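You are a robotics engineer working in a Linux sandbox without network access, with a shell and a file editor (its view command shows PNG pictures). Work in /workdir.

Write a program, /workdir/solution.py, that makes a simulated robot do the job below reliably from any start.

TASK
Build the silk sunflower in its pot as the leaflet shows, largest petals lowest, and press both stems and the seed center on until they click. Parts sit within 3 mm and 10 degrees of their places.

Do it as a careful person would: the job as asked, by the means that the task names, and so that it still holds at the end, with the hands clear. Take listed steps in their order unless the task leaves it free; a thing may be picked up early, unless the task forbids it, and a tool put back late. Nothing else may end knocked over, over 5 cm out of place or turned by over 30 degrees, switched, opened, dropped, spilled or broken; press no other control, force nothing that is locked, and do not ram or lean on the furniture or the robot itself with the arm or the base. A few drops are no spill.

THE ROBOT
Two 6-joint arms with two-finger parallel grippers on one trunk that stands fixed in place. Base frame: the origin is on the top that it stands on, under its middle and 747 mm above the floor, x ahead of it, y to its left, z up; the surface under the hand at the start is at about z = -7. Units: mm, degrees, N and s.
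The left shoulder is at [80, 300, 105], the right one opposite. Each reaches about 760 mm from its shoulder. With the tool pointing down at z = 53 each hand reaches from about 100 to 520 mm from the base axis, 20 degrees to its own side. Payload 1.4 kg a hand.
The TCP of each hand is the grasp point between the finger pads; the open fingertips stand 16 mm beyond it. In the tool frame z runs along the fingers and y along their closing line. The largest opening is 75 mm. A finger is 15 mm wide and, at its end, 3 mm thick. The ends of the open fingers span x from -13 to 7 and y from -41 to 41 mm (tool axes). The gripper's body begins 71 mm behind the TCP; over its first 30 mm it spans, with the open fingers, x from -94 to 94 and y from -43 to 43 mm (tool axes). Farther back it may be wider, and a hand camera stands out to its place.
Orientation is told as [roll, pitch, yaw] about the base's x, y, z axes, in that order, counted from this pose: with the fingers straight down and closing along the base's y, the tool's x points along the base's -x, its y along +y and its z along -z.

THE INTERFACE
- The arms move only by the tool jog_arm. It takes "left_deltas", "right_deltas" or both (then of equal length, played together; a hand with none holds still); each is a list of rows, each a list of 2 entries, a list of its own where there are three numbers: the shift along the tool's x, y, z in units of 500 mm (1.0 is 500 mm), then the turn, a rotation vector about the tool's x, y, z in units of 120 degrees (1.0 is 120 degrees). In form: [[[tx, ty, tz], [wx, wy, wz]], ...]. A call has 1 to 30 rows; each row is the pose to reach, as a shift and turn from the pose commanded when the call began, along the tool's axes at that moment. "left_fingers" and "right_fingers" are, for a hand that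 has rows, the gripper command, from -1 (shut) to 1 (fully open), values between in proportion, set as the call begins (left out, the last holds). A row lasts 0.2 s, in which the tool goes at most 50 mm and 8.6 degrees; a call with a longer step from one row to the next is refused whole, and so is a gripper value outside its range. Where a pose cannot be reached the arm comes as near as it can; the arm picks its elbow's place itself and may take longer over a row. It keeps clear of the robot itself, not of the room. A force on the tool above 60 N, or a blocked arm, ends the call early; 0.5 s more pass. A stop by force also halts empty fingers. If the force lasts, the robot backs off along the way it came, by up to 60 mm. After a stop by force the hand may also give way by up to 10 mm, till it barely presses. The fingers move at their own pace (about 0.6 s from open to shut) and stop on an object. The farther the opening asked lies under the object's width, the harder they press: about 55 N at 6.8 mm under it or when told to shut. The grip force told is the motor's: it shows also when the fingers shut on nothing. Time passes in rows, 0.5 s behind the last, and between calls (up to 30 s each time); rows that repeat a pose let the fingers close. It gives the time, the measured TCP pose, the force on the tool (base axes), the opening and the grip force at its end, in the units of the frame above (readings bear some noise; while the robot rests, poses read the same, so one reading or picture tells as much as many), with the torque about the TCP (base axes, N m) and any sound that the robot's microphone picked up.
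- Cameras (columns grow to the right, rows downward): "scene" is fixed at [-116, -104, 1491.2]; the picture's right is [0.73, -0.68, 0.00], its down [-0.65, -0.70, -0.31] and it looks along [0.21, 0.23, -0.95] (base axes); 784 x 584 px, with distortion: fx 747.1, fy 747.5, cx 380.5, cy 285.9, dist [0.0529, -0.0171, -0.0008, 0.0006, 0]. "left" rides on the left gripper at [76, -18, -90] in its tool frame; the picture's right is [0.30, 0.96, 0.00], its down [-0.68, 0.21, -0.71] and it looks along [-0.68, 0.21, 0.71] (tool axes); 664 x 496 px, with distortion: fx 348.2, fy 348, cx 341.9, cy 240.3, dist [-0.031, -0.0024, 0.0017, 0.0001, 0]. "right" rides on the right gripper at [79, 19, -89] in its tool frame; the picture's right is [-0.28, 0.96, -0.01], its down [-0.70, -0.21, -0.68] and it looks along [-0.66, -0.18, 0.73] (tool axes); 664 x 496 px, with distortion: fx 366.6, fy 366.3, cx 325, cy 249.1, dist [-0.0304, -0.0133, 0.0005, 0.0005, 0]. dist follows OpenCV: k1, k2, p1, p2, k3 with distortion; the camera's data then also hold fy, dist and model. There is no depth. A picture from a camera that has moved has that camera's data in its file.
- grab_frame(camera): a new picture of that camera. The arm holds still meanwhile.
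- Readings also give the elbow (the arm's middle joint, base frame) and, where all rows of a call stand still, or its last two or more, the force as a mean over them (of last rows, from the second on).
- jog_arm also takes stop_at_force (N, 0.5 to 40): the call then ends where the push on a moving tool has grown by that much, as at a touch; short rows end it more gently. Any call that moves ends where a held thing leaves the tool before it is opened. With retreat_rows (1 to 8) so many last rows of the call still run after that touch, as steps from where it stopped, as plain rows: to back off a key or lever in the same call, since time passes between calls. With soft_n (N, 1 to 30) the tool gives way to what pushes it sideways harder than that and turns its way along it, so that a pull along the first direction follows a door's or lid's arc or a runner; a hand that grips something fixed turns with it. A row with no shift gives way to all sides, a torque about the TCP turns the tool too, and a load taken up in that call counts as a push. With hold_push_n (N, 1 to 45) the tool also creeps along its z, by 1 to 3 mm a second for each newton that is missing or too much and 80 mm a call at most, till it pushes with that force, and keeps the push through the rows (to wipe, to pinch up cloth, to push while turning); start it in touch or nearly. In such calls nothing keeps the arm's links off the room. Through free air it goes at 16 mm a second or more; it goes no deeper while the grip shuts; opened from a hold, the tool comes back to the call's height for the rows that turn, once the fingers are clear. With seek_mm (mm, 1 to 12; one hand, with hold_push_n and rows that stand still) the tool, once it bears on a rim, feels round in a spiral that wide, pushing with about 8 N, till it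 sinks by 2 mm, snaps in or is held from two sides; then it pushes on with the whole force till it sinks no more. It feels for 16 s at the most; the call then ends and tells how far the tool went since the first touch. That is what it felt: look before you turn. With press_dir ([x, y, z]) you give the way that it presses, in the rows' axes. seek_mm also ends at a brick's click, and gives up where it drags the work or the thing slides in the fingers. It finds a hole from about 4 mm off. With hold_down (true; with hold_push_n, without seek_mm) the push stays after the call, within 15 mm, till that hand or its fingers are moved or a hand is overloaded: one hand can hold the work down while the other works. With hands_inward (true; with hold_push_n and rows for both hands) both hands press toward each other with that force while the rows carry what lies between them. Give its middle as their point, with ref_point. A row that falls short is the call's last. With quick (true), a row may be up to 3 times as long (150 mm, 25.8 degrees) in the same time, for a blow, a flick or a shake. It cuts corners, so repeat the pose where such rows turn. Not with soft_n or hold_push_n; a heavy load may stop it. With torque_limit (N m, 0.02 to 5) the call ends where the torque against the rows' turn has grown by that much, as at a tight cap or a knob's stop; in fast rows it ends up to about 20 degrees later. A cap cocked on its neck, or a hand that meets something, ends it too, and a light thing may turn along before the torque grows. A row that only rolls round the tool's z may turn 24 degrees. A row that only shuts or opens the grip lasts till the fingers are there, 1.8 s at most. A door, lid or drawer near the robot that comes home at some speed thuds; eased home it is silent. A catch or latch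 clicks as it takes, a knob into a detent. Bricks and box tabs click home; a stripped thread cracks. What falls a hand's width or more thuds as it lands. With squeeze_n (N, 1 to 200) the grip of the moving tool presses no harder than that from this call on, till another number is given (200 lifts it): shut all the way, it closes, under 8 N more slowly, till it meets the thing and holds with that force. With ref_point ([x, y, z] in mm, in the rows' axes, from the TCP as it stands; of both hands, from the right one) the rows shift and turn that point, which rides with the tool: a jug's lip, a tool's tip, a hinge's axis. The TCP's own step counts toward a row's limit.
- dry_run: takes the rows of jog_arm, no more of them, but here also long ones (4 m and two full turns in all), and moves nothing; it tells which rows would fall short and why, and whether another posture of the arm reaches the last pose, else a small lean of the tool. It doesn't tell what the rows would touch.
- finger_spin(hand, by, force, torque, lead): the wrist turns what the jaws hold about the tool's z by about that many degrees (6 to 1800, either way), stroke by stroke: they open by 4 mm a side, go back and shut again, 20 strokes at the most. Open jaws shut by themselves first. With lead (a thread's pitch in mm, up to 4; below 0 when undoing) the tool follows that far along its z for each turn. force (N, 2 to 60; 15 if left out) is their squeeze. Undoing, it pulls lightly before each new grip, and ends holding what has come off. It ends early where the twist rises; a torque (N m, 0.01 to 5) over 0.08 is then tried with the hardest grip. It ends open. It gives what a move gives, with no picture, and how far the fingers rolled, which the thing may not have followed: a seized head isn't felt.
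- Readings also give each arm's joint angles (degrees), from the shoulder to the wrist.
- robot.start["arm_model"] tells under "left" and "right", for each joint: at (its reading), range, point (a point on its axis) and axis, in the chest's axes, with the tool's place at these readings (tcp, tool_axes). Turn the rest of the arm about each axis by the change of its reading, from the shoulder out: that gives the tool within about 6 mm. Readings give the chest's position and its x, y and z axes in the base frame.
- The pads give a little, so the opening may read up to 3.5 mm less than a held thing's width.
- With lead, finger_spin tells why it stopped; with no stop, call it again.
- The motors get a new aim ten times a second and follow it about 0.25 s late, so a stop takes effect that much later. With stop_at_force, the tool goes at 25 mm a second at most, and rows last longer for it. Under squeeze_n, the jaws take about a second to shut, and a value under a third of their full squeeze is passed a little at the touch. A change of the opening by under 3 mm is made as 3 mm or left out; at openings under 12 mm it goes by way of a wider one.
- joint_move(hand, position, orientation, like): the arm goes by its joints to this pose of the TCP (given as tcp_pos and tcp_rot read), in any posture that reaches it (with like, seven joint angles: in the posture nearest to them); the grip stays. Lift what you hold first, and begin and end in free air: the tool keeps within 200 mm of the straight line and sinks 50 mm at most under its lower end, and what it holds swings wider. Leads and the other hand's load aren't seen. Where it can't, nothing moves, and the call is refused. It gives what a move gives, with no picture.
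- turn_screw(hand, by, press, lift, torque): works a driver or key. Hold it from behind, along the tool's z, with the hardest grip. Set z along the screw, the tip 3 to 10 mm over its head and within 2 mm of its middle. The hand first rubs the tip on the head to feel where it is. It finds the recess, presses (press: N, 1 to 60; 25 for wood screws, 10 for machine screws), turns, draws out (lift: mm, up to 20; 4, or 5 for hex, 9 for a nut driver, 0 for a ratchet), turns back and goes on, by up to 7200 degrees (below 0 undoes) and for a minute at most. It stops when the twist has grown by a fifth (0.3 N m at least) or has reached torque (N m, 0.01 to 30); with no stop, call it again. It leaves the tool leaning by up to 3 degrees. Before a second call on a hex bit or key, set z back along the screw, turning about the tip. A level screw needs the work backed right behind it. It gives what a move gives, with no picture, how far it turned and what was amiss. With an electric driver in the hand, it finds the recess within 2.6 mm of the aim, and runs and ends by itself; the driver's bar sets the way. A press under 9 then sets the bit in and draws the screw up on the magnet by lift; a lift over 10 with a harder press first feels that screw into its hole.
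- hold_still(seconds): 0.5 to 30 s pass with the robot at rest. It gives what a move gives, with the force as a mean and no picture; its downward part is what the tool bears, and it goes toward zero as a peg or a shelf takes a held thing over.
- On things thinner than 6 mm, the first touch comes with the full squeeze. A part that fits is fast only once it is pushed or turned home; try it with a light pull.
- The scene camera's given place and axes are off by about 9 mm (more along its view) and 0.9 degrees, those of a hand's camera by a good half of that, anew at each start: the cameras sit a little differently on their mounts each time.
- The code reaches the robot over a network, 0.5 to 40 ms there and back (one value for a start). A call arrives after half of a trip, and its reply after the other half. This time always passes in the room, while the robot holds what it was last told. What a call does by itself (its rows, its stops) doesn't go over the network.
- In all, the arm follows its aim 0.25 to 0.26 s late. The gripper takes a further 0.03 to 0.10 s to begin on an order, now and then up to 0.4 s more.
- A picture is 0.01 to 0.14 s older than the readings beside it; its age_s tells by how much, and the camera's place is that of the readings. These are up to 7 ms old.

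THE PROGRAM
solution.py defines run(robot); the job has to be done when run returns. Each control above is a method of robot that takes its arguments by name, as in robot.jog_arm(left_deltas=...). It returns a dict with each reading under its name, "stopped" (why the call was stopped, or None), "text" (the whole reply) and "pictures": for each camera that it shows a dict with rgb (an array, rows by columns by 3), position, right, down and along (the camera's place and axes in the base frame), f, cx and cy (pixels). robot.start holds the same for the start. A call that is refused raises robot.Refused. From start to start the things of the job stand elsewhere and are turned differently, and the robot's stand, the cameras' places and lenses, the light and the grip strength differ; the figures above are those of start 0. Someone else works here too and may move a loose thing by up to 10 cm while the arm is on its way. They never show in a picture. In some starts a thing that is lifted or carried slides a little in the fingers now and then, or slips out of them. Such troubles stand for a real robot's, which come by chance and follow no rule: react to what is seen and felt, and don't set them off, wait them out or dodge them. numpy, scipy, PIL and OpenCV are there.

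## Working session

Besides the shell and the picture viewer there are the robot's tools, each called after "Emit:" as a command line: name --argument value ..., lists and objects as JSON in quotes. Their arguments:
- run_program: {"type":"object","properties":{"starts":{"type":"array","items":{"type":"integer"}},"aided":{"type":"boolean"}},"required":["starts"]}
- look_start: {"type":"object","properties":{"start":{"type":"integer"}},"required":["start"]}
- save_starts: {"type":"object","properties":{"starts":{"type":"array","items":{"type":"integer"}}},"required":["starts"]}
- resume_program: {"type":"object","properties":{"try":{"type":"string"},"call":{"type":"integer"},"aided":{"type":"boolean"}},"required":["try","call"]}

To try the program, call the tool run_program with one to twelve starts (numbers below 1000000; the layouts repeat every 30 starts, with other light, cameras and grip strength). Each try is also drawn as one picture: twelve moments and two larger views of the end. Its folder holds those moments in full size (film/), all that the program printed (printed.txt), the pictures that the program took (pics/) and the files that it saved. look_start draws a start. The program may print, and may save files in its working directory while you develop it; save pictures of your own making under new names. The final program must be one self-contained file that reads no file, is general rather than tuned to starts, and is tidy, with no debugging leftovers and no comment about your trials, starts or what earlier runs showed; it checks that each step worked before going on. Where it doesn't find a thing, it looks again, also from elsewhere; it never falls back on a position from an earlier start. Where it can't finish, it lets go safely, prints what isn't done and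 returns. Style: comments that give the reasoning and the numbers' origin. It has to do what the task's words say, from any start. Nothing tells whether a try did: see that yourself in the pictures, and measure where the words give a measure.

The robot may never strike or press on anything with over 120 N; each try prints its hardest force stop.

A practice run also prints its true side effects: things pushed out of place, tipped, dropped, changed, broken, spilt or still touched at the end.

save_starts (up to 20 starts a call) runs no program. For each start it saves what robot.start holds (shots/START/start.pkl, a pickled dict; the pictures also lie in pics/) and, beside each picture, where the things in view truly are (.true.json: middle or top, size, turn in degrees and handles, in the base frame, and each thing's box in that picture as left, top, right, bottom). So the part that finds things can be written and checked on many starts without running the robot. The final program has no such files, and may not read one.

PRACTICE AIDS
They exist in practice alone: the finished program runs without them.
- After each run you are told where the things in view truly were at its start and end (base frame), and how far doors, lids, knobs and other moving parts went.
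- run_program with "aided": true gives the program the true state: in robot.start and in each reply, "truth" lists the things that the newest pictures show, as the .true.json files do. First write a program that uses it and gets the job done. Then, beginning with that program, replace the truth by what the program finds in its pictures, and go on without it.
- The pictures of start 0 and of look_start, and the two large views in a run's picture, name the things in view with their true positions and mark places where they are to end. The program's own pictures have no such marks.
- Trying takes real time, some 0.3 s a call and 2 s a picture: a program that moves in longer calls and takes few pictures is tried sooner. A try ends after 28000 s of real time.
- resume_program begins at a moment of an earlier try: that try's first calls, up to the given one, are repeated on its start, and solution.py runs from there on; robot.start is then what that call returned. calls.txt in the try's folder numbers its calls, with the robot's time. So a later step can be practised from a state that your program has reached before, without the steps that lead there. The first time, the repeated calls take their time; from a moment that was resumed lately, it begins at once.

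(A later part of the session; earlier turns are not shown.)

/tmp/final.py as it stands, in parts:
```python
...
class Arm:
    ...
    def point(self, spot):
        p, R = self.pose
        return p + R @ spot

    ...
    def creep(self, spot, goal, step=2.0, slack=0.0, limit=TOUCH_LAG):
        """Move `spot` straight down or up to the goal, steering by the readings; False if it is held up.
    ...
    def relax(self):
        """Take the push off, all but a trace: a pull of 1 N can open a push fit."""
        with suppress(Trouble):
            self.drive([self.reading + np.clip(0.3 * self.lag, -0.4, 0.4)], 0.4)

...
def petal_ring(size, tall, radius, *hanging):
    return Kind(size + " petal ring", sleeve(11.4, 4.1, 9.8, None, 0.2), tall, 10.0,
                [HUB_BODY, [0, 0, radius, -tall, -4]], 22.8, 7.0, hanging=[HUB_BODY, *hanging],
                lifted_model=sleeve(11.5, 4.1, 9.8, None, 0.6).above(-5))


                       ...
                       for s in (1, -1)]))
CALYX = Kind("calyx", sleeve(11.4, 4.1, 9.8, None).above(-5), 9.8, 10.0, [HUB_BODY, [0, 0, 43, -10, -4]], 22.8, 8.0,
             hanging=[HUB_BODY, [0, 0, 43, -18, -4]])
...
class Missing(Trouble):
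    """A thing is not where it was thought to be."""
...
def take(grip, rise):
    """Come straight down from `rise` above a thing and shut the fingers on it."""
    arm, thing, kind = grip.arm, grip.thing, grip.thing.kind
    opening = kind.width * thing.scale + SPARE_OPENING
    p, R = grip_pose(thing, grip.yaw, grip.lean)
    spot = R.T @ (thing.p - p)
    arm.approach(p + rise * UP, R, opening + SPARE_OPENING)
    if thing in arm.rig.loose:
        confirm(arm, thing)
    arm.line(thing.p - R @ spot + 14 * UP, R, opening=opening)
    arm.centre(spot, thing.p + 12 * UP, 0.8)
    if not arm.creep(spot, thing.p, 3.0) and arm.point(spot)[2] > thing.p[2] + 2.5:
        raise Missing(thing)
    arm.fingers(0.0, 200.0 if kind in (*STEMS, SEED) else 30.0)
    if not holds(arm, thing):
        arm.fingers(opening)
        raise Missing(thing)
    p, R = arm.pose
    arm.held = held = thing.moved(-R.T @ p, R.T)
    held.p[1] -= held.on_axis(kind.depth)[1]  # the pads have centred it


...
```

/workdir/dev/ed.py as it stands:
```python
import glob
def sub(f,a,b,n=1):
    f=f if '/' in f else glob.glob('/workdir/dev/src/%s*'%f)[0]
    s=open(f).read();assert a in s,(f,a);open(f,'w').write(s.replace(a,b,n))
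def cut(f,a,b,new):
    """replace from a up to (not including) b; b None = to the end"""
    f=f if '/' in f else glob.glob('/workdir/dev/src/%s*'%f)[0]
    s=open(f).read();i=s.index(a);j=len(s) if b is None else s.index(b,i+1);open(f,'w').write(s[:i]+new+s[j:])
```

```bash
cd /workdir && cat dev/src/85_build.py
```

```text
# ---------------------------------------------------------------------------------------------
# Building
# ---------------------------------------------------------------------------------------------
# The chamfers catch 1.5 mm. The hand's camera is least sure along its line of sight, so the
# tries (mm ahead and across) reach farthest that way. Each one may shift the pot, so they come
# in rounds, between which the peg is measured anew.
ASIDES = [[(0, 0), (-1.5, 0), (1.5, 0), (0, 1.5), (0, -1.5), (-3, 0), (3, 0)],
          [(0, 0), (-2, 0), (2, 0), (-4.5, 0), (4.5, 0), (0, 3), (0, -3)],
          [(0, 0), (-2, 2), (2, -2), (-2, -2), (2, 2)]]


def peg_of(flower):
    """What the next part goes onto."""
    return [thing for thing in flower if thing.kind in (POT, *STEMS)][-1]


def cover(peg, height):
    """Note that parts hide the peg up to a height."""
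    peg.shown = (peg.p[2] - height) / peg.scale - 1
    peg.guide = TIP_AND_COLLAR if peg.kind is LOWER and peg.shown < 20 else None


def seat_of(rig):
    """The next part as it should sit."""
    kind, peg, below = ORDER[len(rig.flower)], peg_of(rig.flower), rig.flower[-1]
    bottom = peg.on_axis(CLICK_DEPTH[kind]) if kind in CLICK_DEPTH else peg.on_axis(SHOULDER[peg.kind])
    if kind not in CLICK_DEPTH and below is not peg:
        bottom = peg.on_axis((peg.p[2] - below.p[2]) / rig.scale)
    facing = rig.facing + (LEAF_TURNS[below.kind is LEAF] if kind is LEAF else 0.0)
    return Thing(kind, bottom + kind.length * rig.scale * UP, turn([0, 0, facing]), rig.scale, lifted=True)


def rise_for(rig, seat):
    """How far over its seat a part, or the hand that has left it, is clear of the flower."""
    kind = seat.kind
    clear = max(kind.length + 20, 8 - kind.hanging[:, 3].min()) * rig.scale
    return max(peg_of(rig.flower).p[2] + clear - seat.p[2], kind.depth + 12)


def seat_ease(arm, seat):
    stems = [part for part in arm.rig.flower if part.kind in STEMS]
    return ease(arm, seat, rise_for(arm.rig, seat), stems + arm.rig.unchecked, seat.kind in CLICK_DEPTH)


def next_grip(rig):
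    """The best grip that takes the next part straight to its seat, and each arm's ease at the seat."""
    seat = seat_of(rig)
    there = {arm: seat_ease(arm, seat) for arm in rig.arms}
    return best(Grip(arm, thing, table_ease(arm, thing), there[arm])
                for arm in rig.arms for thing in rig.waiting(seat.kind)), there


def rehearse(rig, facing):
    """Go through the rest of the job in thought, with the bow facing this way.

    Gives how well it goes, and the parts over which the flower would grow before their turn.
    """
    loose, flower, rig.facing = rig.loose, rig.flower, facing
    total, trapped = 0.0, []
    for kind in ORDER[len(flower):]:
        (grip, there), seat = next_grip(rig), seat_of(rig)
        if grip.score > 0:
            total += min(grip.score, 3.0)
        else:
            movable = kind not in STEMS and best(Grip(arm, seat, there[arm], there[arm]) for arm in rig.arms).score > 0
            total -= 2.0 if movable else 30.0
            if movable and kind is not BOW and norm(grip.thing.middle - flower[0].middle) < 220:
                trapped.append((grip.thing, there))
        rig.loose = [thing for thing in rig.loose if thing is not grip.thing]
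        balls = seat.balls()
        total += min((distance_to(rig.solids(without=rig.flower), balls[:, :3]) - balls[:, 3]).min() - 20, 0) / 2
        rig.flower = rig.flower + [seat]
    rig.loose, rig.flower = loose, flower
    return total, facing, trapped


def plan_facing(rig):
    """Pot and stem are round, so the flower may face any way: take the one that suits the arms."""
    _, rig.facing, trapped = max(rehearse(rig, facing) for facing in np.arange(0.0, 360, 20))
    for thing, there in trapped:
        set_aside(rig, thing, there)
    rig.planned = True


def enter(arm, mouth, asides, limit=TOUCH_LAG):
    """Bring the held part's lower end 5 mm past a peg's tip, a step on it, or the mouth of a hole.

    If it stands on the rim, it is lifted and tried a little to the side; rubbing round under a
    push would drag the pot. Gives the point at which it went in.
    """
    for ahead, across in asides:
        end, closing = arm.held.on_axis(arm.held.kind.length), bearing_of(arm.pose[1][:, 1])
        aim = mouth + ahead * level(closing - 90) + across * level(closing)
        if arm.point(end)[2] > mouth[2] + 6:
            arm.creep(end, aim + 5 * UP, 4.0)
        if arm.point(end)[2] > mouth[2] + 2 and norm((arm.point(end) - aim)[:2]) > 0.45:
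            arm.centre(end, aim + 4 * UP)
        hovering = inverse(arm.side, *arm.command)
        if arm.creep(end, aim - 5 * UP, 1.5, limit=limit):
            note("   entered", (ahead, across), (arm.point(end) - mouth).round(1), arm.rig.robot.n)
            return aim
        note("   blocked", (ahead, across), (arm.point(end) - mouth).round(1), arm.rig.robot.n)
        arm.drive([hovering], 0.3)
        arm.creep(end, aim + 4 * UP, 3.0)
        if check_hold(arm, bumped=True):
            break
    else:
        arm.rig.rounds += 1
    raise Trouble("the %s does not go on" % arm.held.kind.name)


def slide_down(arm, seat):
    """Slide the held part down its peg; gives how far over its seat it has stopped."""
    end, goal = arm.held.on_axis(seat.kind.length), seat.on_axis(seat.kind.length)
    if arm.point(end)[2] > goal[2] + 6:
        arm.creep(end, goal + 5 * UP, 4.0, 0.8, RUB_LAG)
    if arm.point(end)[2] > goal[2]:
        arm.creep(end, goal - 0.3 * UP, 2.0, 0.8)
    note("   down", (arm.point(end) - goal).round(1), arm.force, "clicks", arm.rig.clicks, arm.rig.robot.n)
    return arm.point(end)[2] - goal[2]


def press(arm):
    """Push the held part straight down, harder and harder, until it clicks.

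    The soft joints need the command so far beyond the part that the robot takes a lasting hard
    push for a blocked arm. So the hard pushes are brief.
    """
    end = arm.held.on_axis(arm.held.kind.length)

    def aim(push):
        return np.clip(arm.reading + push_offsets(arm.side, arm.q, end, push), RANGES[:, 0] + 0.3, RANGES[:, 1] - 0.3)

    for push in np.r_[4.0:LASTING_PRESS + 1:3, LASTING_PRESS + 5:MOST_PRESS + 1:5]:
        with suppress(Trouble):  # the robot's guard may end a push sooner
            if arm.rig.clicks_owed:
                arm.drive([aim(min(push, LASTING_PRESS))], 0.5)
            if arm.rig.clicks_owed and push > LASTING_PRESS:
                rising = np.linspace(LASTING_PRESS, push, int((push - LASTING_PRESS) / 3.5) + 2)
                arm.send([forward(arm.side, aim(each)) for each in np.r_[rising[1:], push, rising[::-1]]])
        note("   press", push, arm.force.round(1)) if arm.rig.clicks_owed else None


def threaded(arm, peg):
    """Whether the hand's camera shows the peg standing out of the held part."""
    part = arm.held.moved(*arm.pose)
    out = (peg.p[2] - part.p[2]) / peg.scale
    return out > 6 and fit_model(peg.model.above(3 - out), [arm.look()], at_height(part.p, peg.p[2]), np.eye(3),
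                                 peg.scale, [2.0, 2.0, 2.0, 2.0, 2.0, 0, 0], 5.0).share > 0.35


def mount(arm):
    """Put the held part on the flower."""
    rig, kind, peg = arm.rig, arm.held.kind, peg_of(arm.rig.flower)
    rig.unchecked = []
    if peg.views:  # the part hides much now, so this look is mainly to see that the pot is still there
        with suppress(Cramped):
            measure(arm, peg, 1, earlier=peg.views)
    else:
        measure(arm, peg)
    seat = seat_of(rig)
    for _ in range(3):
        p, R = placing_pose(arm, seat, seat_ease(arm, seat))
        arm.approach(p + rise_for(rig, seat) * UP, R)
        if not check_hold(arm):
            break
    peg.views = []
    rig.unchecked = [seat, seat.moved(peg.p - seat.on_axis(kind.length), np.eye(3))]
    entry = enter(arm, peg.p, ASIDES[rig.rounds % len(ASIDES)])
    if kind in (BOW, LEAF):  # the collars pass the thin tip easily, and then meet the thick shaft
        entry = enter(arm, entry + peg.on_axis(13.6) - peg.p, ASIDES[0], RUB_LAG)
    seat.p = seat.p + at_height(entry - peg.p, 0.0)
    short = slide_down(arm, seat)
    if rig.jams < 2 and (short > 6 and rig.clicks_owed if kind in CLICK_DEPTH else not threaded(arm, peg)):
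        rig.jams += 1
        arm.relax()
        if arm.creep(arm.held.on_axis(kind.length), at_height(entry, peg.p[2] + 4), 3.0, 0.8):
            raise Trouble("the %s did not slide onto its peg" % kind.name)
    if kind in CLICK_DEPTH:
        press(arm)
    rig.unchecked.append(let_go(arm))


def as_it_sits(arm):
    """Measure the newest part; None if it is not on the flower."""
    rig, peg = arm.rig, peg_of(arm.rig.flower)
    seat, left = rig.unchecked[0], rig.unchecked[-1]
    part = Thing(seat.kind, seat.p, seat.R, seat.scale, lifted=True)
    if part.kind in CLICK_DEPTH:
        for part.p in (seat.p, left.p):
            with suppress(Missing):
                measure(arm, part)
                return part
        return None if rig.clicks_owed else seat
    if left.p[2] < seat.p[2] + 7:
        cover(peg, seat.p[2] + 1)
    measure(arm, peg)
    views, spread = peg.views, [0.5, 0.5, 1.5, 4.0, 4.0, 0, 0]
    fits = [fit_model(part.model, views, at_height(seat_of(rig).p, z), seat.R, seat.scale, spread, 1.0)
            for z in np.arange(seat.p[2], max(left.p[2], seat.p[2]) + 5, 2.0)]
    fit = max(fits, key=lambda fit: sum(fit.shares))
    if np.mean(fit.shares) < 0.36:
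        return None
    part.p = fit.p
    if part.kind.marks is not None:  # a leaf's weight tips it by 5 degrees
        part.R = part.R @ turn([0, 0, facing_in(part, views, 5.0 * (part.kind is LEAF))])
    part.R = swing(UP, fit.R[:, 2]) @ part.R
    return part


def set_right(grip, seat):
    """Take the part on the flower again, straighten and turn it, and push it home."""
    arm, part = grip.arm, grip.thing
    take(grip, rise_for(arm.rig, part))
    R0 = arm.pose[1]
    turning = turn_of(swing(part.R[:, 2], UP) if part.kind.marks is None else seat.R @ part.R.T)
    for share in np.linspace(0, 1, int(norm(turning) / 8) + 2):
        R = turn(share * turning) @ R0
        arm.line(part.p + UP - R @ arm.held.p, R, 0.2)
    slide_down(arm, seat)
    if part.kind in CLICK_DEPTH:
        press(arm)
    arm.rig.unchecked = [seat, let_go(arm)]


def inspect(arm):
    """See how the newest part sits. If all is well it joins the flower; else it is set right."""
    rig = arm.rig
    part = as_it_sits(arm) or as_it_sits(arm)
    seat = seat_of(rig)
    kind = seat.kind
    if part is None:
        rig.unchecked = []
        rig.fallen.add(kind)
        raise Trouble("the %s is not on the flower" % kind.name)
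    high = part.p[2] - seat.p[2]
    askew = 0.0 if kind.marks is None else abs(wrap(part.facing - seat.facing))
    note("%s: %.1f mm high, %.0f degrees askew, leans %.0f" % (kind.name, high, askew, angle_between(part.R[:, 2], UP)), rig.robot.n)
    # The task allows 3 mm and 10 degrees, and the leaves follow the bow. Leaves tip under their own
    # weight and rings ride on springy petals, until the next click presses them flat.
    if kind in CLICK_DEPTH:
        fault = "has not clicked" if rig.clicks_owed else ""
    elif high > (5.5 if kind in RINGS else 2.8 + 0.35 * angle_between(part.R[:, 2], UP)):
        fault = "sits %.0f mm too high" % high
    else:
        fault = "is turned by %.0f degrees" % askew if askew > (15 if kind is BOW else 5) else ""
    if fault and rig.corrections < 4:
        print("The %s %s." % (kind.name, fault))
        rig.corrections += 1
        rig.unchecked = [seat, part]
        own, other = (Grip(each, part, seat_ease(each, part), seat_ease(each, seat)) for each in (arm, rig.other(arm)))
        if own.score > np.clip(other.score, 0.0, 4.0 if kind in CLICK_DEPTH else 2.0):
            set_right(own, seat)
            return
        if other.score > 0:
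            rig.use(other.arm).favour = 1.0  # it has to measure the part with its own camera first
            return
    if fault and kind not in CLICK_DEPTH and (kind is not BOW or high > 2.8):  # a later press may yet bring the click
        rig.faults.append("the %s %s" % (kind.name, fault))
    print("The %s is on." % kind.name)
    if kind is BOW:
        rig.facing, seat.R = part.facing, turn([0, 0, part.facing])
    cover(peg_of(rig.flower), max(part.p[2], seat.p[2]))
    seat.views = part.views
    rig.flower.append(seat)
    rig.unchecked, rig.rounds, rig.jams, rig.corrections = [], 0, 0, 0
    for each in rig.arms:
        each.shyness, each.favour = 0.0, 1.0


def recover(rig, trouble):
    """Bring what is known up to date after a step went wrong."""
    print("Trouble: %s." % trouble)
    note("   at", rig.robot.n)
    rig.working.favour *= 0.4 if isinstance(trouble, Cramped) else 1.0
    for arm in rig.arms:
        arm.shyness = max(arm.shyness - 3.0 * isinstance(trouble, Cramped), -12.0)
        if arm.held is not None:
            arm.fingers(0.0)
            if not holds(arm, arm.held):
                kind = arm.held.kind
                print("The %s has slipped out of the fingers." % kind.name)
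                rig.hints = [arm.source, Thing(kind, at_height(arm.pose[0], rig.table), np.eye(3), rig.scale)]
                rig.fallen.add(kind)
                if kind in STEMS and not rig.unchecked:
                    rig.loose.append(arm.source)  # it may be back in its hole
                arm.held = None
                arm.fingers(kind.width + SPARE_OPENING)
            elif isinstance(trouble, Missing) and trouble.thing is arm.held:
                arm.tries += 1
    if isinstance(trouble, Missing) and trouble.thing in rig.loose:
        thing = trouble.thing
        gone = (*STEMS, BLOCK) if thing.kind in (*STEMS, BLOCK) else ()
        rig.hints = [other for other in rig.loose if other is thing or other.kind in gone]
        rig.loose = [other for other in rig.loose if other not in rig.hints]
        rig.missed += rig.hints
        rig.headroom = TALL_THINGS if gone else FLAT_THINGS
    elif isinstance(trouble, Missing) and trouble.thing in rig.flower:
        for part in rig.flower:
            part.views, part.doubt = [], 100.0  # things get moved by up to 10 cm


def well_seen(arm, thing):
    return sum(view.arm is arm and view.steady for view in thing.views) >= 2


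def advance(rig):
    """Do the next thing that the job needs."""
    holder = [arm for arm in rig.arms if arm.held is not None]
    if rig.flower and rig.flower[0].doubt:
        find_flower(rig.looker())
    elif holder and holder[0].tries >= 3:  # start afresh, with a new grip and perhaps the other arm
        holder[0].tries, holder[0].favour, rig.unchecked = 0, 0.4 * holder[0].favour, []
        put_back(rig.use(holder[0]))
    elif holder:
        holder[0].tries += 1
        mount(rig.use(holder[0]))
    elif rig.unchecked:
        inspect(rig.looker())
    else:
        take_stock(rig)
        if ORDER[len(rig.flower)] is BOW and not rig.planned:
            plan_facing(rig)
        grip, there = next_grip(rig)
        if grip.score > 0:
            arm, peg = rig.use(grip.arm), peg_of(rig.flower)
            if not well_seen(arm, peg):
                measure(arm, peg)
            if not well_seen(arm, peg) and arm.favour > 0.1:
                raise Cramped("the %s arm has no steady view of the flower" % arm.name)
            fetch(arm, grip.thing, there[arm])
        else:
            measure(nearest_arm(rig, grip.thing), grip.thing)
            if next_grip(rig)[0].score <= 0:
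                set_aside(rig, grip.thing, there)


def build(rig):
    first_look(rig)
    for done in range(1, len(ORDER)):
        trouble = None
        for _ in range(20):
            try:
                if trouble is not None:
                    recover(rig, trouble)
                trouble = None
                advance(rig)
            except Lost:
                raise
            except Trouble as new:
                trouble = new
            if len(rig.flower) > done:
                break
        else:
            raise Lost("the %s cannot be put on" % ORDER[done].name)


def finish(rig):
    """Set down what is still held, and draw both hands back."""
    for arm in sorted(rig.arms, key=lambda arm: arm is not rig.working):
        for _ in range(3):
            with suppress(Trouble):
                if arm.held is not None:
                    put_back(rig.use(arm))
        for _ in range(3):
            with suppress(Trouble):
                rig.retire(arm)


def run(robot):
    rig = Rig(robot)
    try:
        build(rig)
    except Trouble as trouble:
        print("Giving up: %s." % trouble)
    finish(rig)
    undone = rig.faults + ["the %s is not on" % kind.name for kind in ORDER[max(len(rig.flower), 1):]]
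    if not undone and rig.clicks_owed:
        undone = ["only %d of the 3 push fits have clicked" % rig.clicks]
    print("Not done: %s." % "; ".join(undone) if undone else "The sunflower is built; all three clicks were heard.")
```

```bash
cd /workdir && cat dev/src/40_arm.py; cat dev/final.py; cat dev/build.sh; cat dev/e9.py
```

```text
# ---------------------------------------------------------------------------------------------
# One arm: what its readings mean, and how to bring it somewhere.
# ---------------------------------------------------------------------------------------------
# A link lies at its motor's reading plus an offset (new at each start), a sag under the arm's
# weight and half the gear play behind the last motion. These numbers come from camera fits.
SAG = np.array([0.0, 0.046, 0.055, 0.29, 0.87, 1.0])  # degrees per N m
PLAY = np.array([0.135, 0.015, 0.0, 0.0, 0.06, 0.035])  # degrees; weight holds joints 2 to 4 to one side
FOOT_TILT = np.array([0.0, -1.05, 0.0])  # the first joint's axis leans back against the table
FULL_OPENING = 75.0
ROW_MM, ROW_DEGREES = 32.0, 7.0  # well under the limits of 50 mm and 8.6 degrees
# Friction alone leaves a joint up to 1.3 degrees behind its command; these lags are pushes of 3 to 10 N.
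TOUCH_LAG, RUB_LAG, MOST_LAG = 1.8, 2.4, 3.2


class Arm:
    def __init__(self, rig, name):
        self.rig, self.name, self.side = rig, name, SIDES[name]
        self.foot = foot_of(self.side)
        self.offset, self.sag, self.play = np.zeros(6), SAG.copy(), np.zeros(6)
        self.tilt, self.shift = turn(FOOT_TILT), np.zeros(3)
        self.reading = None
        self.opening = FULL_OPENING  # as last ordered
        self.held = None  # a Thing in the tool frame
        self.source = None  # the held thing as it lay on the table
        self.tries = 0  # to put the held thing on the flower
        self.way_out = None  # the height to which the hand has to rise straight before it travels
        self.shyness = 0.0  # more room (mm) for the robot's guard once that has stopped the arm, less in a fix
        self.favour = 1.0  # falls as this arm fails with the present part, so that the other one gets its turn
        self.trips = 1  # free moves since the command was last taken from the readings
        self.note(rig.robot.start)
        self.command = p, R = forward(self.side, self.reading)
        picture = rig.robot.start["pictures"][name]
        self.told_mount = R.T @ (picture["position"] - p), R.T @ camera_axes(picture)
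        self.mount = self.told_mount
        self.home = self.reading
        self.rest = self.reading  # where it waits while the other arm works
        self.anchor(np.zeros(3))

    def anchor(self, error):
        """The readings are trimmed so that, as the arm starts, its TCP lies where it is read, but for `error`."""
        read, reckoned = forward(self.side, self.home)[0], self.pose_at(self.true_joints(self.home))[0]
        self.shift = self.shift + read + error - reckoned

    def note(self, reply):
        """Merge the rounded pose and joint readings, and follow the play in the gears."""
        name = self.name
        q = np.array(reply[name + "_joint angles"], float)[REAL_JOINTS]
        p, R = forward(self.side, q)
        told = Rotation.from_euler("xyz", reply[name + "_tcp_rot"], degrees=True).as_matrix() @ TOOL_DOWN
        misfit = np.r_[reply[name + "_tcp_pos"] - p, turn_of(told @ R.T), np.zeros(6)]
        q = q + np.linalg.lstsq(np.vstack([jacobian(self.side, q), np.eye(6)]), misfit, rcond=None)[0]
        if self.reading is not None:
            self.play = np.clip(self.play - (q - self.reading), -PLAY, PLAY)
        self.reading = q
        self.force = np.array(reply.get(name + "_mean force", reply[name + "_force"]), float)
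        self.width = float(reply[name + "_gripper_width"])

    def true_joints(self, reading, play=0.0):
        return reading + self.offset + self.sag * gravity_torque(self.side, reading) + play

    def reading_for(self, q):
        return 2 * q - self.true_joints(q)

    def placed(self, points):
        return (points - self.foot) @ self.tilt.T + self.foot + self.shift

    def pose_at(self, q):
        p, R = forward(self.side, q)
        return self.placed(p), self.tilt @ R

    @property
    def q(self):
        return self.true_joints(self.reading, self.play)

    @property
    def pose(self):
        return self.pose_at(self.q)

    @property
    def lag(self):
        return inverse(self.side, *self.command) - self.reading

    def point(self, spot):
        p, R = self.pose
        return p + R @ spot

    def solve(self, p, R):
        """True joint angles for tool poses, and the degrees that the motors have left to a stop."""
        q = inverse(self.side, (p - self.foot - self.shift) @ self.tilt + self.foot, self.tilt.T @ R)
        q = np.where(np.isnan(q), -360.0, q)
        return q, joint_room(self.reading_for(q))

    def reach(self, p, R):
        q, room = self.solve(p, R)
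        if np.min(room) < 0.3:
            raise Trouble("a pose is out of the %s arm's reach" % self.name)
        return q

    def heading(self, point):
        return bearing_of(point - self.foot)

    def load(self):
        return np.zeros((0, 4)) if self.held is None else self.held.balls()

    def hand(self, opening=0.0):
        return np.vstack([hand_balls(max(self.width, self.opening, opening), self.told_mount[0]), self.load()])

    def balls(self, q):
        middles, radii = arm_balls(self, q, self.hand())
        return middles[0], radii

    def gaps(self, q, hand, without=()):
        return clearance(self, q, hand, self.rig.solids(self, without) + self.rig.bounds(without))

    def choose_rest(self):
        """High up, as far to its own side and as little ahead as the room allows."""
        headings, out = (a.ravel() for a in np.meshgrid(self.side * np.arange(-20.0, 81, 10), [215, 270, 330, 390]))
        q = inverse(self.side, self.foot + out[:, None] * level(headings) + 320 * UP, tool_axes(headings, 45.0))
        hand = self.hand(FULL_OPENING)
        middles, radii = arm_balls(self, q, hand)
        aside, ahead = (self.side * middles[..., 1] - radii).min(1), (middles[..., 0] + radii).max(1)
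        gaps = clearance(self, q, hand, [*self.rig.fixed.values(), *self.rig.bounds()])
        self.rest = q[np.argmax(20 * np.minimum(gaps, 50) + np.minimum(aside, 250) - 0.3 * ahead)]

    def send(self, poses, opening=None, **options):
        """Command tool poses as the motors read them, 30 rows at most."""
        p0, R0 = self.command
        rows = [[(R0.T @ (p - p0) / 500).tolist(), (turn_of(R0.T @ R) / 120).tolist()] for p, R in poses]
        if opening is not None:
            self.opening = min(opening, FULL_OPENING)
            options[self.name + "_fingers"] = 2 * self.opening / FULL_OPENING - 1
        try:
            reply = self.rig.note(self.rig.robot.jog_arm(**{self.name + "_deltas": rows}, **options))
        except self.rig.robot.Refused as refusal:
            raise Trouble("a move was refused (%s)" % refusal) from refusal
        if reply["stopped"] or "out of reach" in reply["text"]:
            # After a stop the command is the measured pose. Else it lies within the row that fell
            # short, which for a short row tells more than the readings do.
            way, row = [self.command, *poses], int((re.findall(r"row (\d+)", reply["text"]) or [1])[0])
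            short = not reply["stopped"] and norm(way[row][0] - way[row - 1][0]) < 8
            self.command = way[row - 1] if short else forward(self.side, self.reading)
            self.trips = 1
            self.shyness += 6.0 * ("would meet" in reply["text"])
            raise Trouble("the %s arm fell short (%s)" % (self.name, reply["stopped"] or "out of reach"))
        self.command = poses[-1]
        # A joint that turned back within the call has its play on the side of its last long stretch.
        joints = inverse(self.side, *map(np.array, zip(*poses)))
        for q in joints:
            self.play = np.where(np.abs(joints[-1] - q) > 1.5, PLAY * np.sign(q - joints[-1]), self.play)

    def drive(self, corners, speed=1.0, opening=None):
        """Go through motor postures, easing in and out, and come to rest."""
        corners = [inverse(self.side, *self.command), *corners]
        fine = np.vstack([between(a, b, 3) for a, b in zip(corners, corners[1:])])
        p, R = forward(self.side, fine)
        turned = norm(turn_of(R[1:] @ R[:-1].transpose(0, 2, 1)))
        effort = np.r_[0, np.cumsum(np.maximum(norm(np.diff(p, axis=0)) / ROW_MM, turned / ROW_DEGREES))] / speed
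        pace = np.r_[0.35, 0.8, np.ones(max(int(np.ceil(effort[-1] - 2.15)), 0)), 0.75, 0.25, 0.0]
        marks = np.cumsum(pace) / pace.sum() * effort[-1]
        poses = list(zip(*forward(self.side, np.stack([np.interp(marks, effort, joint) for joint in fine.T], 1))))
        for first in range(0, len(poses), 30):
            self.send(poses[first:first + 30], opening if first == 0 else None)

    def travel(self, q, opening=None, margin=25.0):
        """Go to a true posture round whatever is in the way."""
        self.withdraw()
        hand = self.hand(opening or 0.0)
        for gap in (margin, 16.0, 10.0):
            path = find_path(self.q, q, lambda x: self.gaps(x, hand), gap, self.rig.rng)
            if path:
                break
        else:
            raise Cramped("no clear way for the %s arm" % self.name)
        self.drive([self.reading_for(q) for q in path], 1.0 if self.held is None else 0.7, opening)
        # Friction leaves the tool to either side of its command, so over many free moves the
        # readings also tell where the command lies.
        self.trips += 1
        lag = np.clip(self.lag, -TOUCH_LAG, TOUCH_LAG)
        self.command = forward(self.side, self.reading + lag * min(1 - 1 / self.trips, 0.9))

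    def approach(self, p, R, opening=None):
        """Go to a pose from which the hand will work straight down."""
        self.travel(self.reach(p, R), opening)
        self.way_out = p[2]

    def withdraw(self):
        way_out, self.way_out = self.way_out, None
        if way_out is not None:
            p, R = self.pose
            heights = np.linspace(p[2], max(way_out, p[2]), 12)
            room = self.solve(p + (heights - p[2])[:, None] * UP, np.tile(R, (12, 1, 1)))[1]
            top = heights[max(np.cumprod(room > 0.5).sum() - 1, 0)]
            if top > p[2] + 3:
                self.line(at_height(p, top), R)

    def line(self, p, R=None, speed=0.4, opening=None):
        """Go straight to a true tool pose."""
        p0, R0 = self.pose
        turning = np.zeros(3) if R is None else turn_of(R @ R0.T)
        shares = np.linspace(0, 1, int(max(norm(p - p0) / 10, norm(turning) / 5)) + 2)[1:, None]
        self.drive(self.reading_for(self.reach(p0 + shares * (p - p0), turn(shares * turning) @ R0)), speed, opening)

    def nudge(self, shift):
        """Shift the command a little; False if the arm is under strain or the motors may not aim there."""
        p, R = self.pose_at(self.true_joints(inverse(self.side, *self.command)))
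        with suppress(Trouble):
            self.send([forward(self.side, self.reading_for(self.reach(p + shift, R)))])
            return np.abs(self.lag).max() < MOST_LAG
        return False

    def steer(self, error):
        """A sideways correction that does not overshoot even if just one joint comes unstuck."""
        J = jacobian(self.side, self.q)
        alone = norm(J[:2].T) * np.abs(np.linalg.solve(J, np.r_[unit(error[:2]), 0, 0, 0, 0]))
        return error[:2] * 0.85 / max(alone.max(), 1.2)

    def centre(self, spot, goal, within=0.45):
        """Bring the tool point `spot` over the goal. The joints stick and slip, so it takes tries."""
        for attempt in range(14):
            error = goal - self.point(spot)
            there = norm(error[:2]) < within + 0.03 * attempt and abs(error[2]) < 2.0 + 0.1 * attempt
            if there or not self.nudge(np.r_[self.steer(error), np.clip(0.4 * error[2], -3, 3)]):
                return

    def creep(self, spot, goal, step=2.0, slack=0.0, limit=TOUCH_LAG):
        """Move `spot` straight down or up to the goal, steering by the readings; False if it is held up.

        Errors under `slack` are let be: once a part is on its peg, the peg knows better.
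        """
        way = np.sign(goal[2] - self.point(spot)[2])
        for _ in range(int(abs(goal[2] - self.point(spot)[2]) / step) + 25):
            error = goal - self.point(spot)
            if way * error[2] < 0.6:
                return True
            bearing = self.lag * np.sign(push_offsets(self.side, self.q, spot, 1.0))
            aside = self.steer(error) * max(1 - slack / max(norm(error[:2]), 1e-6), 0)
            shift = np.r_[np.clip(aside, -2, 2), way * np.clip(0.6 * way * error[2], 0.8, step)]
            if way < 0 and bearing.max() > limit or not self.nudge(shift):
                break
        return False

    def relax(self):
        """Take the push off, all but a trace: a pull of 1 N can open a push fit."""
        with suppress(Trouble):
            self.drive([self.reading + np.clip(0.3 * self.lag, -0.4, 0.4)], 0.4)

    def fingers(self, opening, squeeze=None):
        """Give the fingers time to get there, even if the robot ends a call early."""
        for _ in range(3):
            with suppress(Trouble):
                self.send([self.command] * 7, opening, **({} if squeeze is None else {"squeeze_n": squeeze}))
                return

    def look(self):
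        return View(self.rig.picture(self.name), self)


"""src without the development lines -> argv[1]; lists long lines and unused names"""
import glob,re,sys,ast,collections
s=''.join(open(f).read() for f in sorted(glob.glob('/workdir/dev/src/[1-8]*.py')))
s=''.join(l for l in s.splitlines(True) if not l.strip().startswith(('note(','DEBUG.update')))
s=re.sub(r'\n{4,}','\n\n\n',s).rstrip()+'\n';open(sys.argv[1],'w').write(s)
for i,l in enumerate(s.split('\n'),1):
    if len(l)>120: print(i,len(l),l.strip()[:70])
T=ast.parse(s);used=collections.Counter();made=set()
for n in ast.walk(T):
    if isinstance(n,ast.Name): used.update([n.id]) if isinstance(n.ctx,ast.Load) else made.add(n.id)
    elif isinstance(n,ast.Attribute): used.update([n.attr]) if isinstance(n.ctx,ast.Load) else made.add(n.attr)
    elif isinstance(n,(ast.FunctionDef,ast.ClassDef)): made.add(n.name)
    elif isinstance(n,ast.arg): made.add(n.arg)
    elif isinstance(n,ast.alias): made.add(n.asname or n.name)
    elif isinstance(n,ast.ExceptHandler) and n.name: made.add(n.name)
import builtins
print('unused',sorted(m for m in made if not used[m]))
print('undefined',sorted({n.id for n in ast.walk(T) if isinstance(n,ast.Name)}-made-set(dir(builtins))),len(s.split('\n')),'lines')
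#!/bin/bash
cd /workdir; cat dev/devkit.py dev/src/[1-8]*.py $1 > solution.py


_run,_Rig,_advance,_first=run,Rig,advance,first_look
RESUME=None
def run(robot):
    np.set_printoptions(suppress=True,precision=2,linewidth=200)
    robot=Tap(robot);hook(robot);G=globals();snaps={}
    if RESUME:
        rig=thaw(pickle.load(open('/workdir/runs/%s/snaps.pkl'%RESUME[0],'rb'))[RESUME[1]],robot);robot.n=RESUME[1];robot.log+=[('x',{},{},'')]*robot.n;G['first_look']=lambda rig:None
        robot.log[0]=pickle.load(open('/workdir/runs/%s/dump.pkl'%RESUME[0],'rb'))['log'][0]
    else: rig=_Rig(robot)
    def adv(rig):
        if len(rig.flower)<len(ORDER): snaps[robot.n]=freeze(rig);note('@%d'%robot.n);_advance(rig)
    G['Rig']=lambda robot:rig;G['advance']=adv
    try: _run(robot);verdict(robot)
    except Exception: traceback.print_exc(limit=-3)
    finally: dump(robot,rig);pickle.dump(snaps,open('snaps.pkl','wb'))
```

```bash
cd /workdir && cat > /tmp/e.py <<'E'
from ed import *
sub('64','22.8, 8.0,','22.8, 7.0,')
sub('80','''    if not arm.creep(spot, thing.p, 3.0) and arm.point(spot)[2] > thing.p[2] + 2.5:
        raise Missing(thing)
''','''    if not arm.creep(spot, thing.p, 3.0):
        if arm.point(spot)[2] > thing.p[2] + 2.5:
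            raise Missing(thing)
        arm.relax()  # fingertips that bear on something jam as they shut
''')
E
PYTHONPATH=dev python3 /tmp/e.py && python3 dev/final.py solution.py && tar czf bak/src_$(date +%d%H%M).tgz dev && grep -n "open(\|pickle\|truth\|DEBUG" solution.py; sed -n 1,60p solution.py
```

```text
unused ['_']
undefined [] 2365 lines
"""Builds the silk sunflower: lower stem, bow, two leaves, upper stem, calyx, three petal rings, seed center.

The arms first calibrate themselves on what their cameras see, then look the table over. For each
part one hand measures part and peg with its own camera, grips the part, sees how it sits in the
fingers, threads it on while feeling for a touch, presses it until it clicks where it should, and
looks at how it sits. When a step fails, what is known is brought up to date and it is tried again.

Units are mm, degrees and newtons. A pose is a place p and a matrix R whose columns are its axes.
"""
import re
from contextlib import suppress
from functools import cached_property, lru_cache

import cv2
import numpy as np
from scipy import ndimage
from scipy.spatial.transform import Rotation

UP = np.array([0.0, 0.0, 1.0])
TOOL_DOWN = np.diag([-1.0, 1.0, -1.0])  # tool axes at roll = pitch = yaw = 0


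class Trouble(Exception):
    """A step did not work out; the message says what was seen or felt."""


class Cramped(Trouble):
    """No posture or path keeps the wanted room."""


class Lost(Trouble):
    """Trying again would not help."""


def turn(degrees):
    """Rotation matrix (or matrices) of a rotation vector in degrees."""
    return Rotation.from_rotvec(np.radians(np.asarray(degrees, float))).as_matrix()


def turn_of(matrix):
    return np.degrees(Rotation.from_matrix(matrix).as_rotvec())


def unit(v):
    return v / np.maximum(np.linalg.norm(v, axis=-1, keepdims=True), 1e-9)


def norm(v):
    return np.linalg.norm(v, axis=-1)


def wrap(degrees):
    return (degrees + 180.0) % 360.0 - 180.0


def level(bearing):
    """Level unit vector(s) at a bearing in degrees."""
    a = np.radians(bearing)
    return np.stack([np.cos(a), np.sin(a), 0 * a], -1)
```

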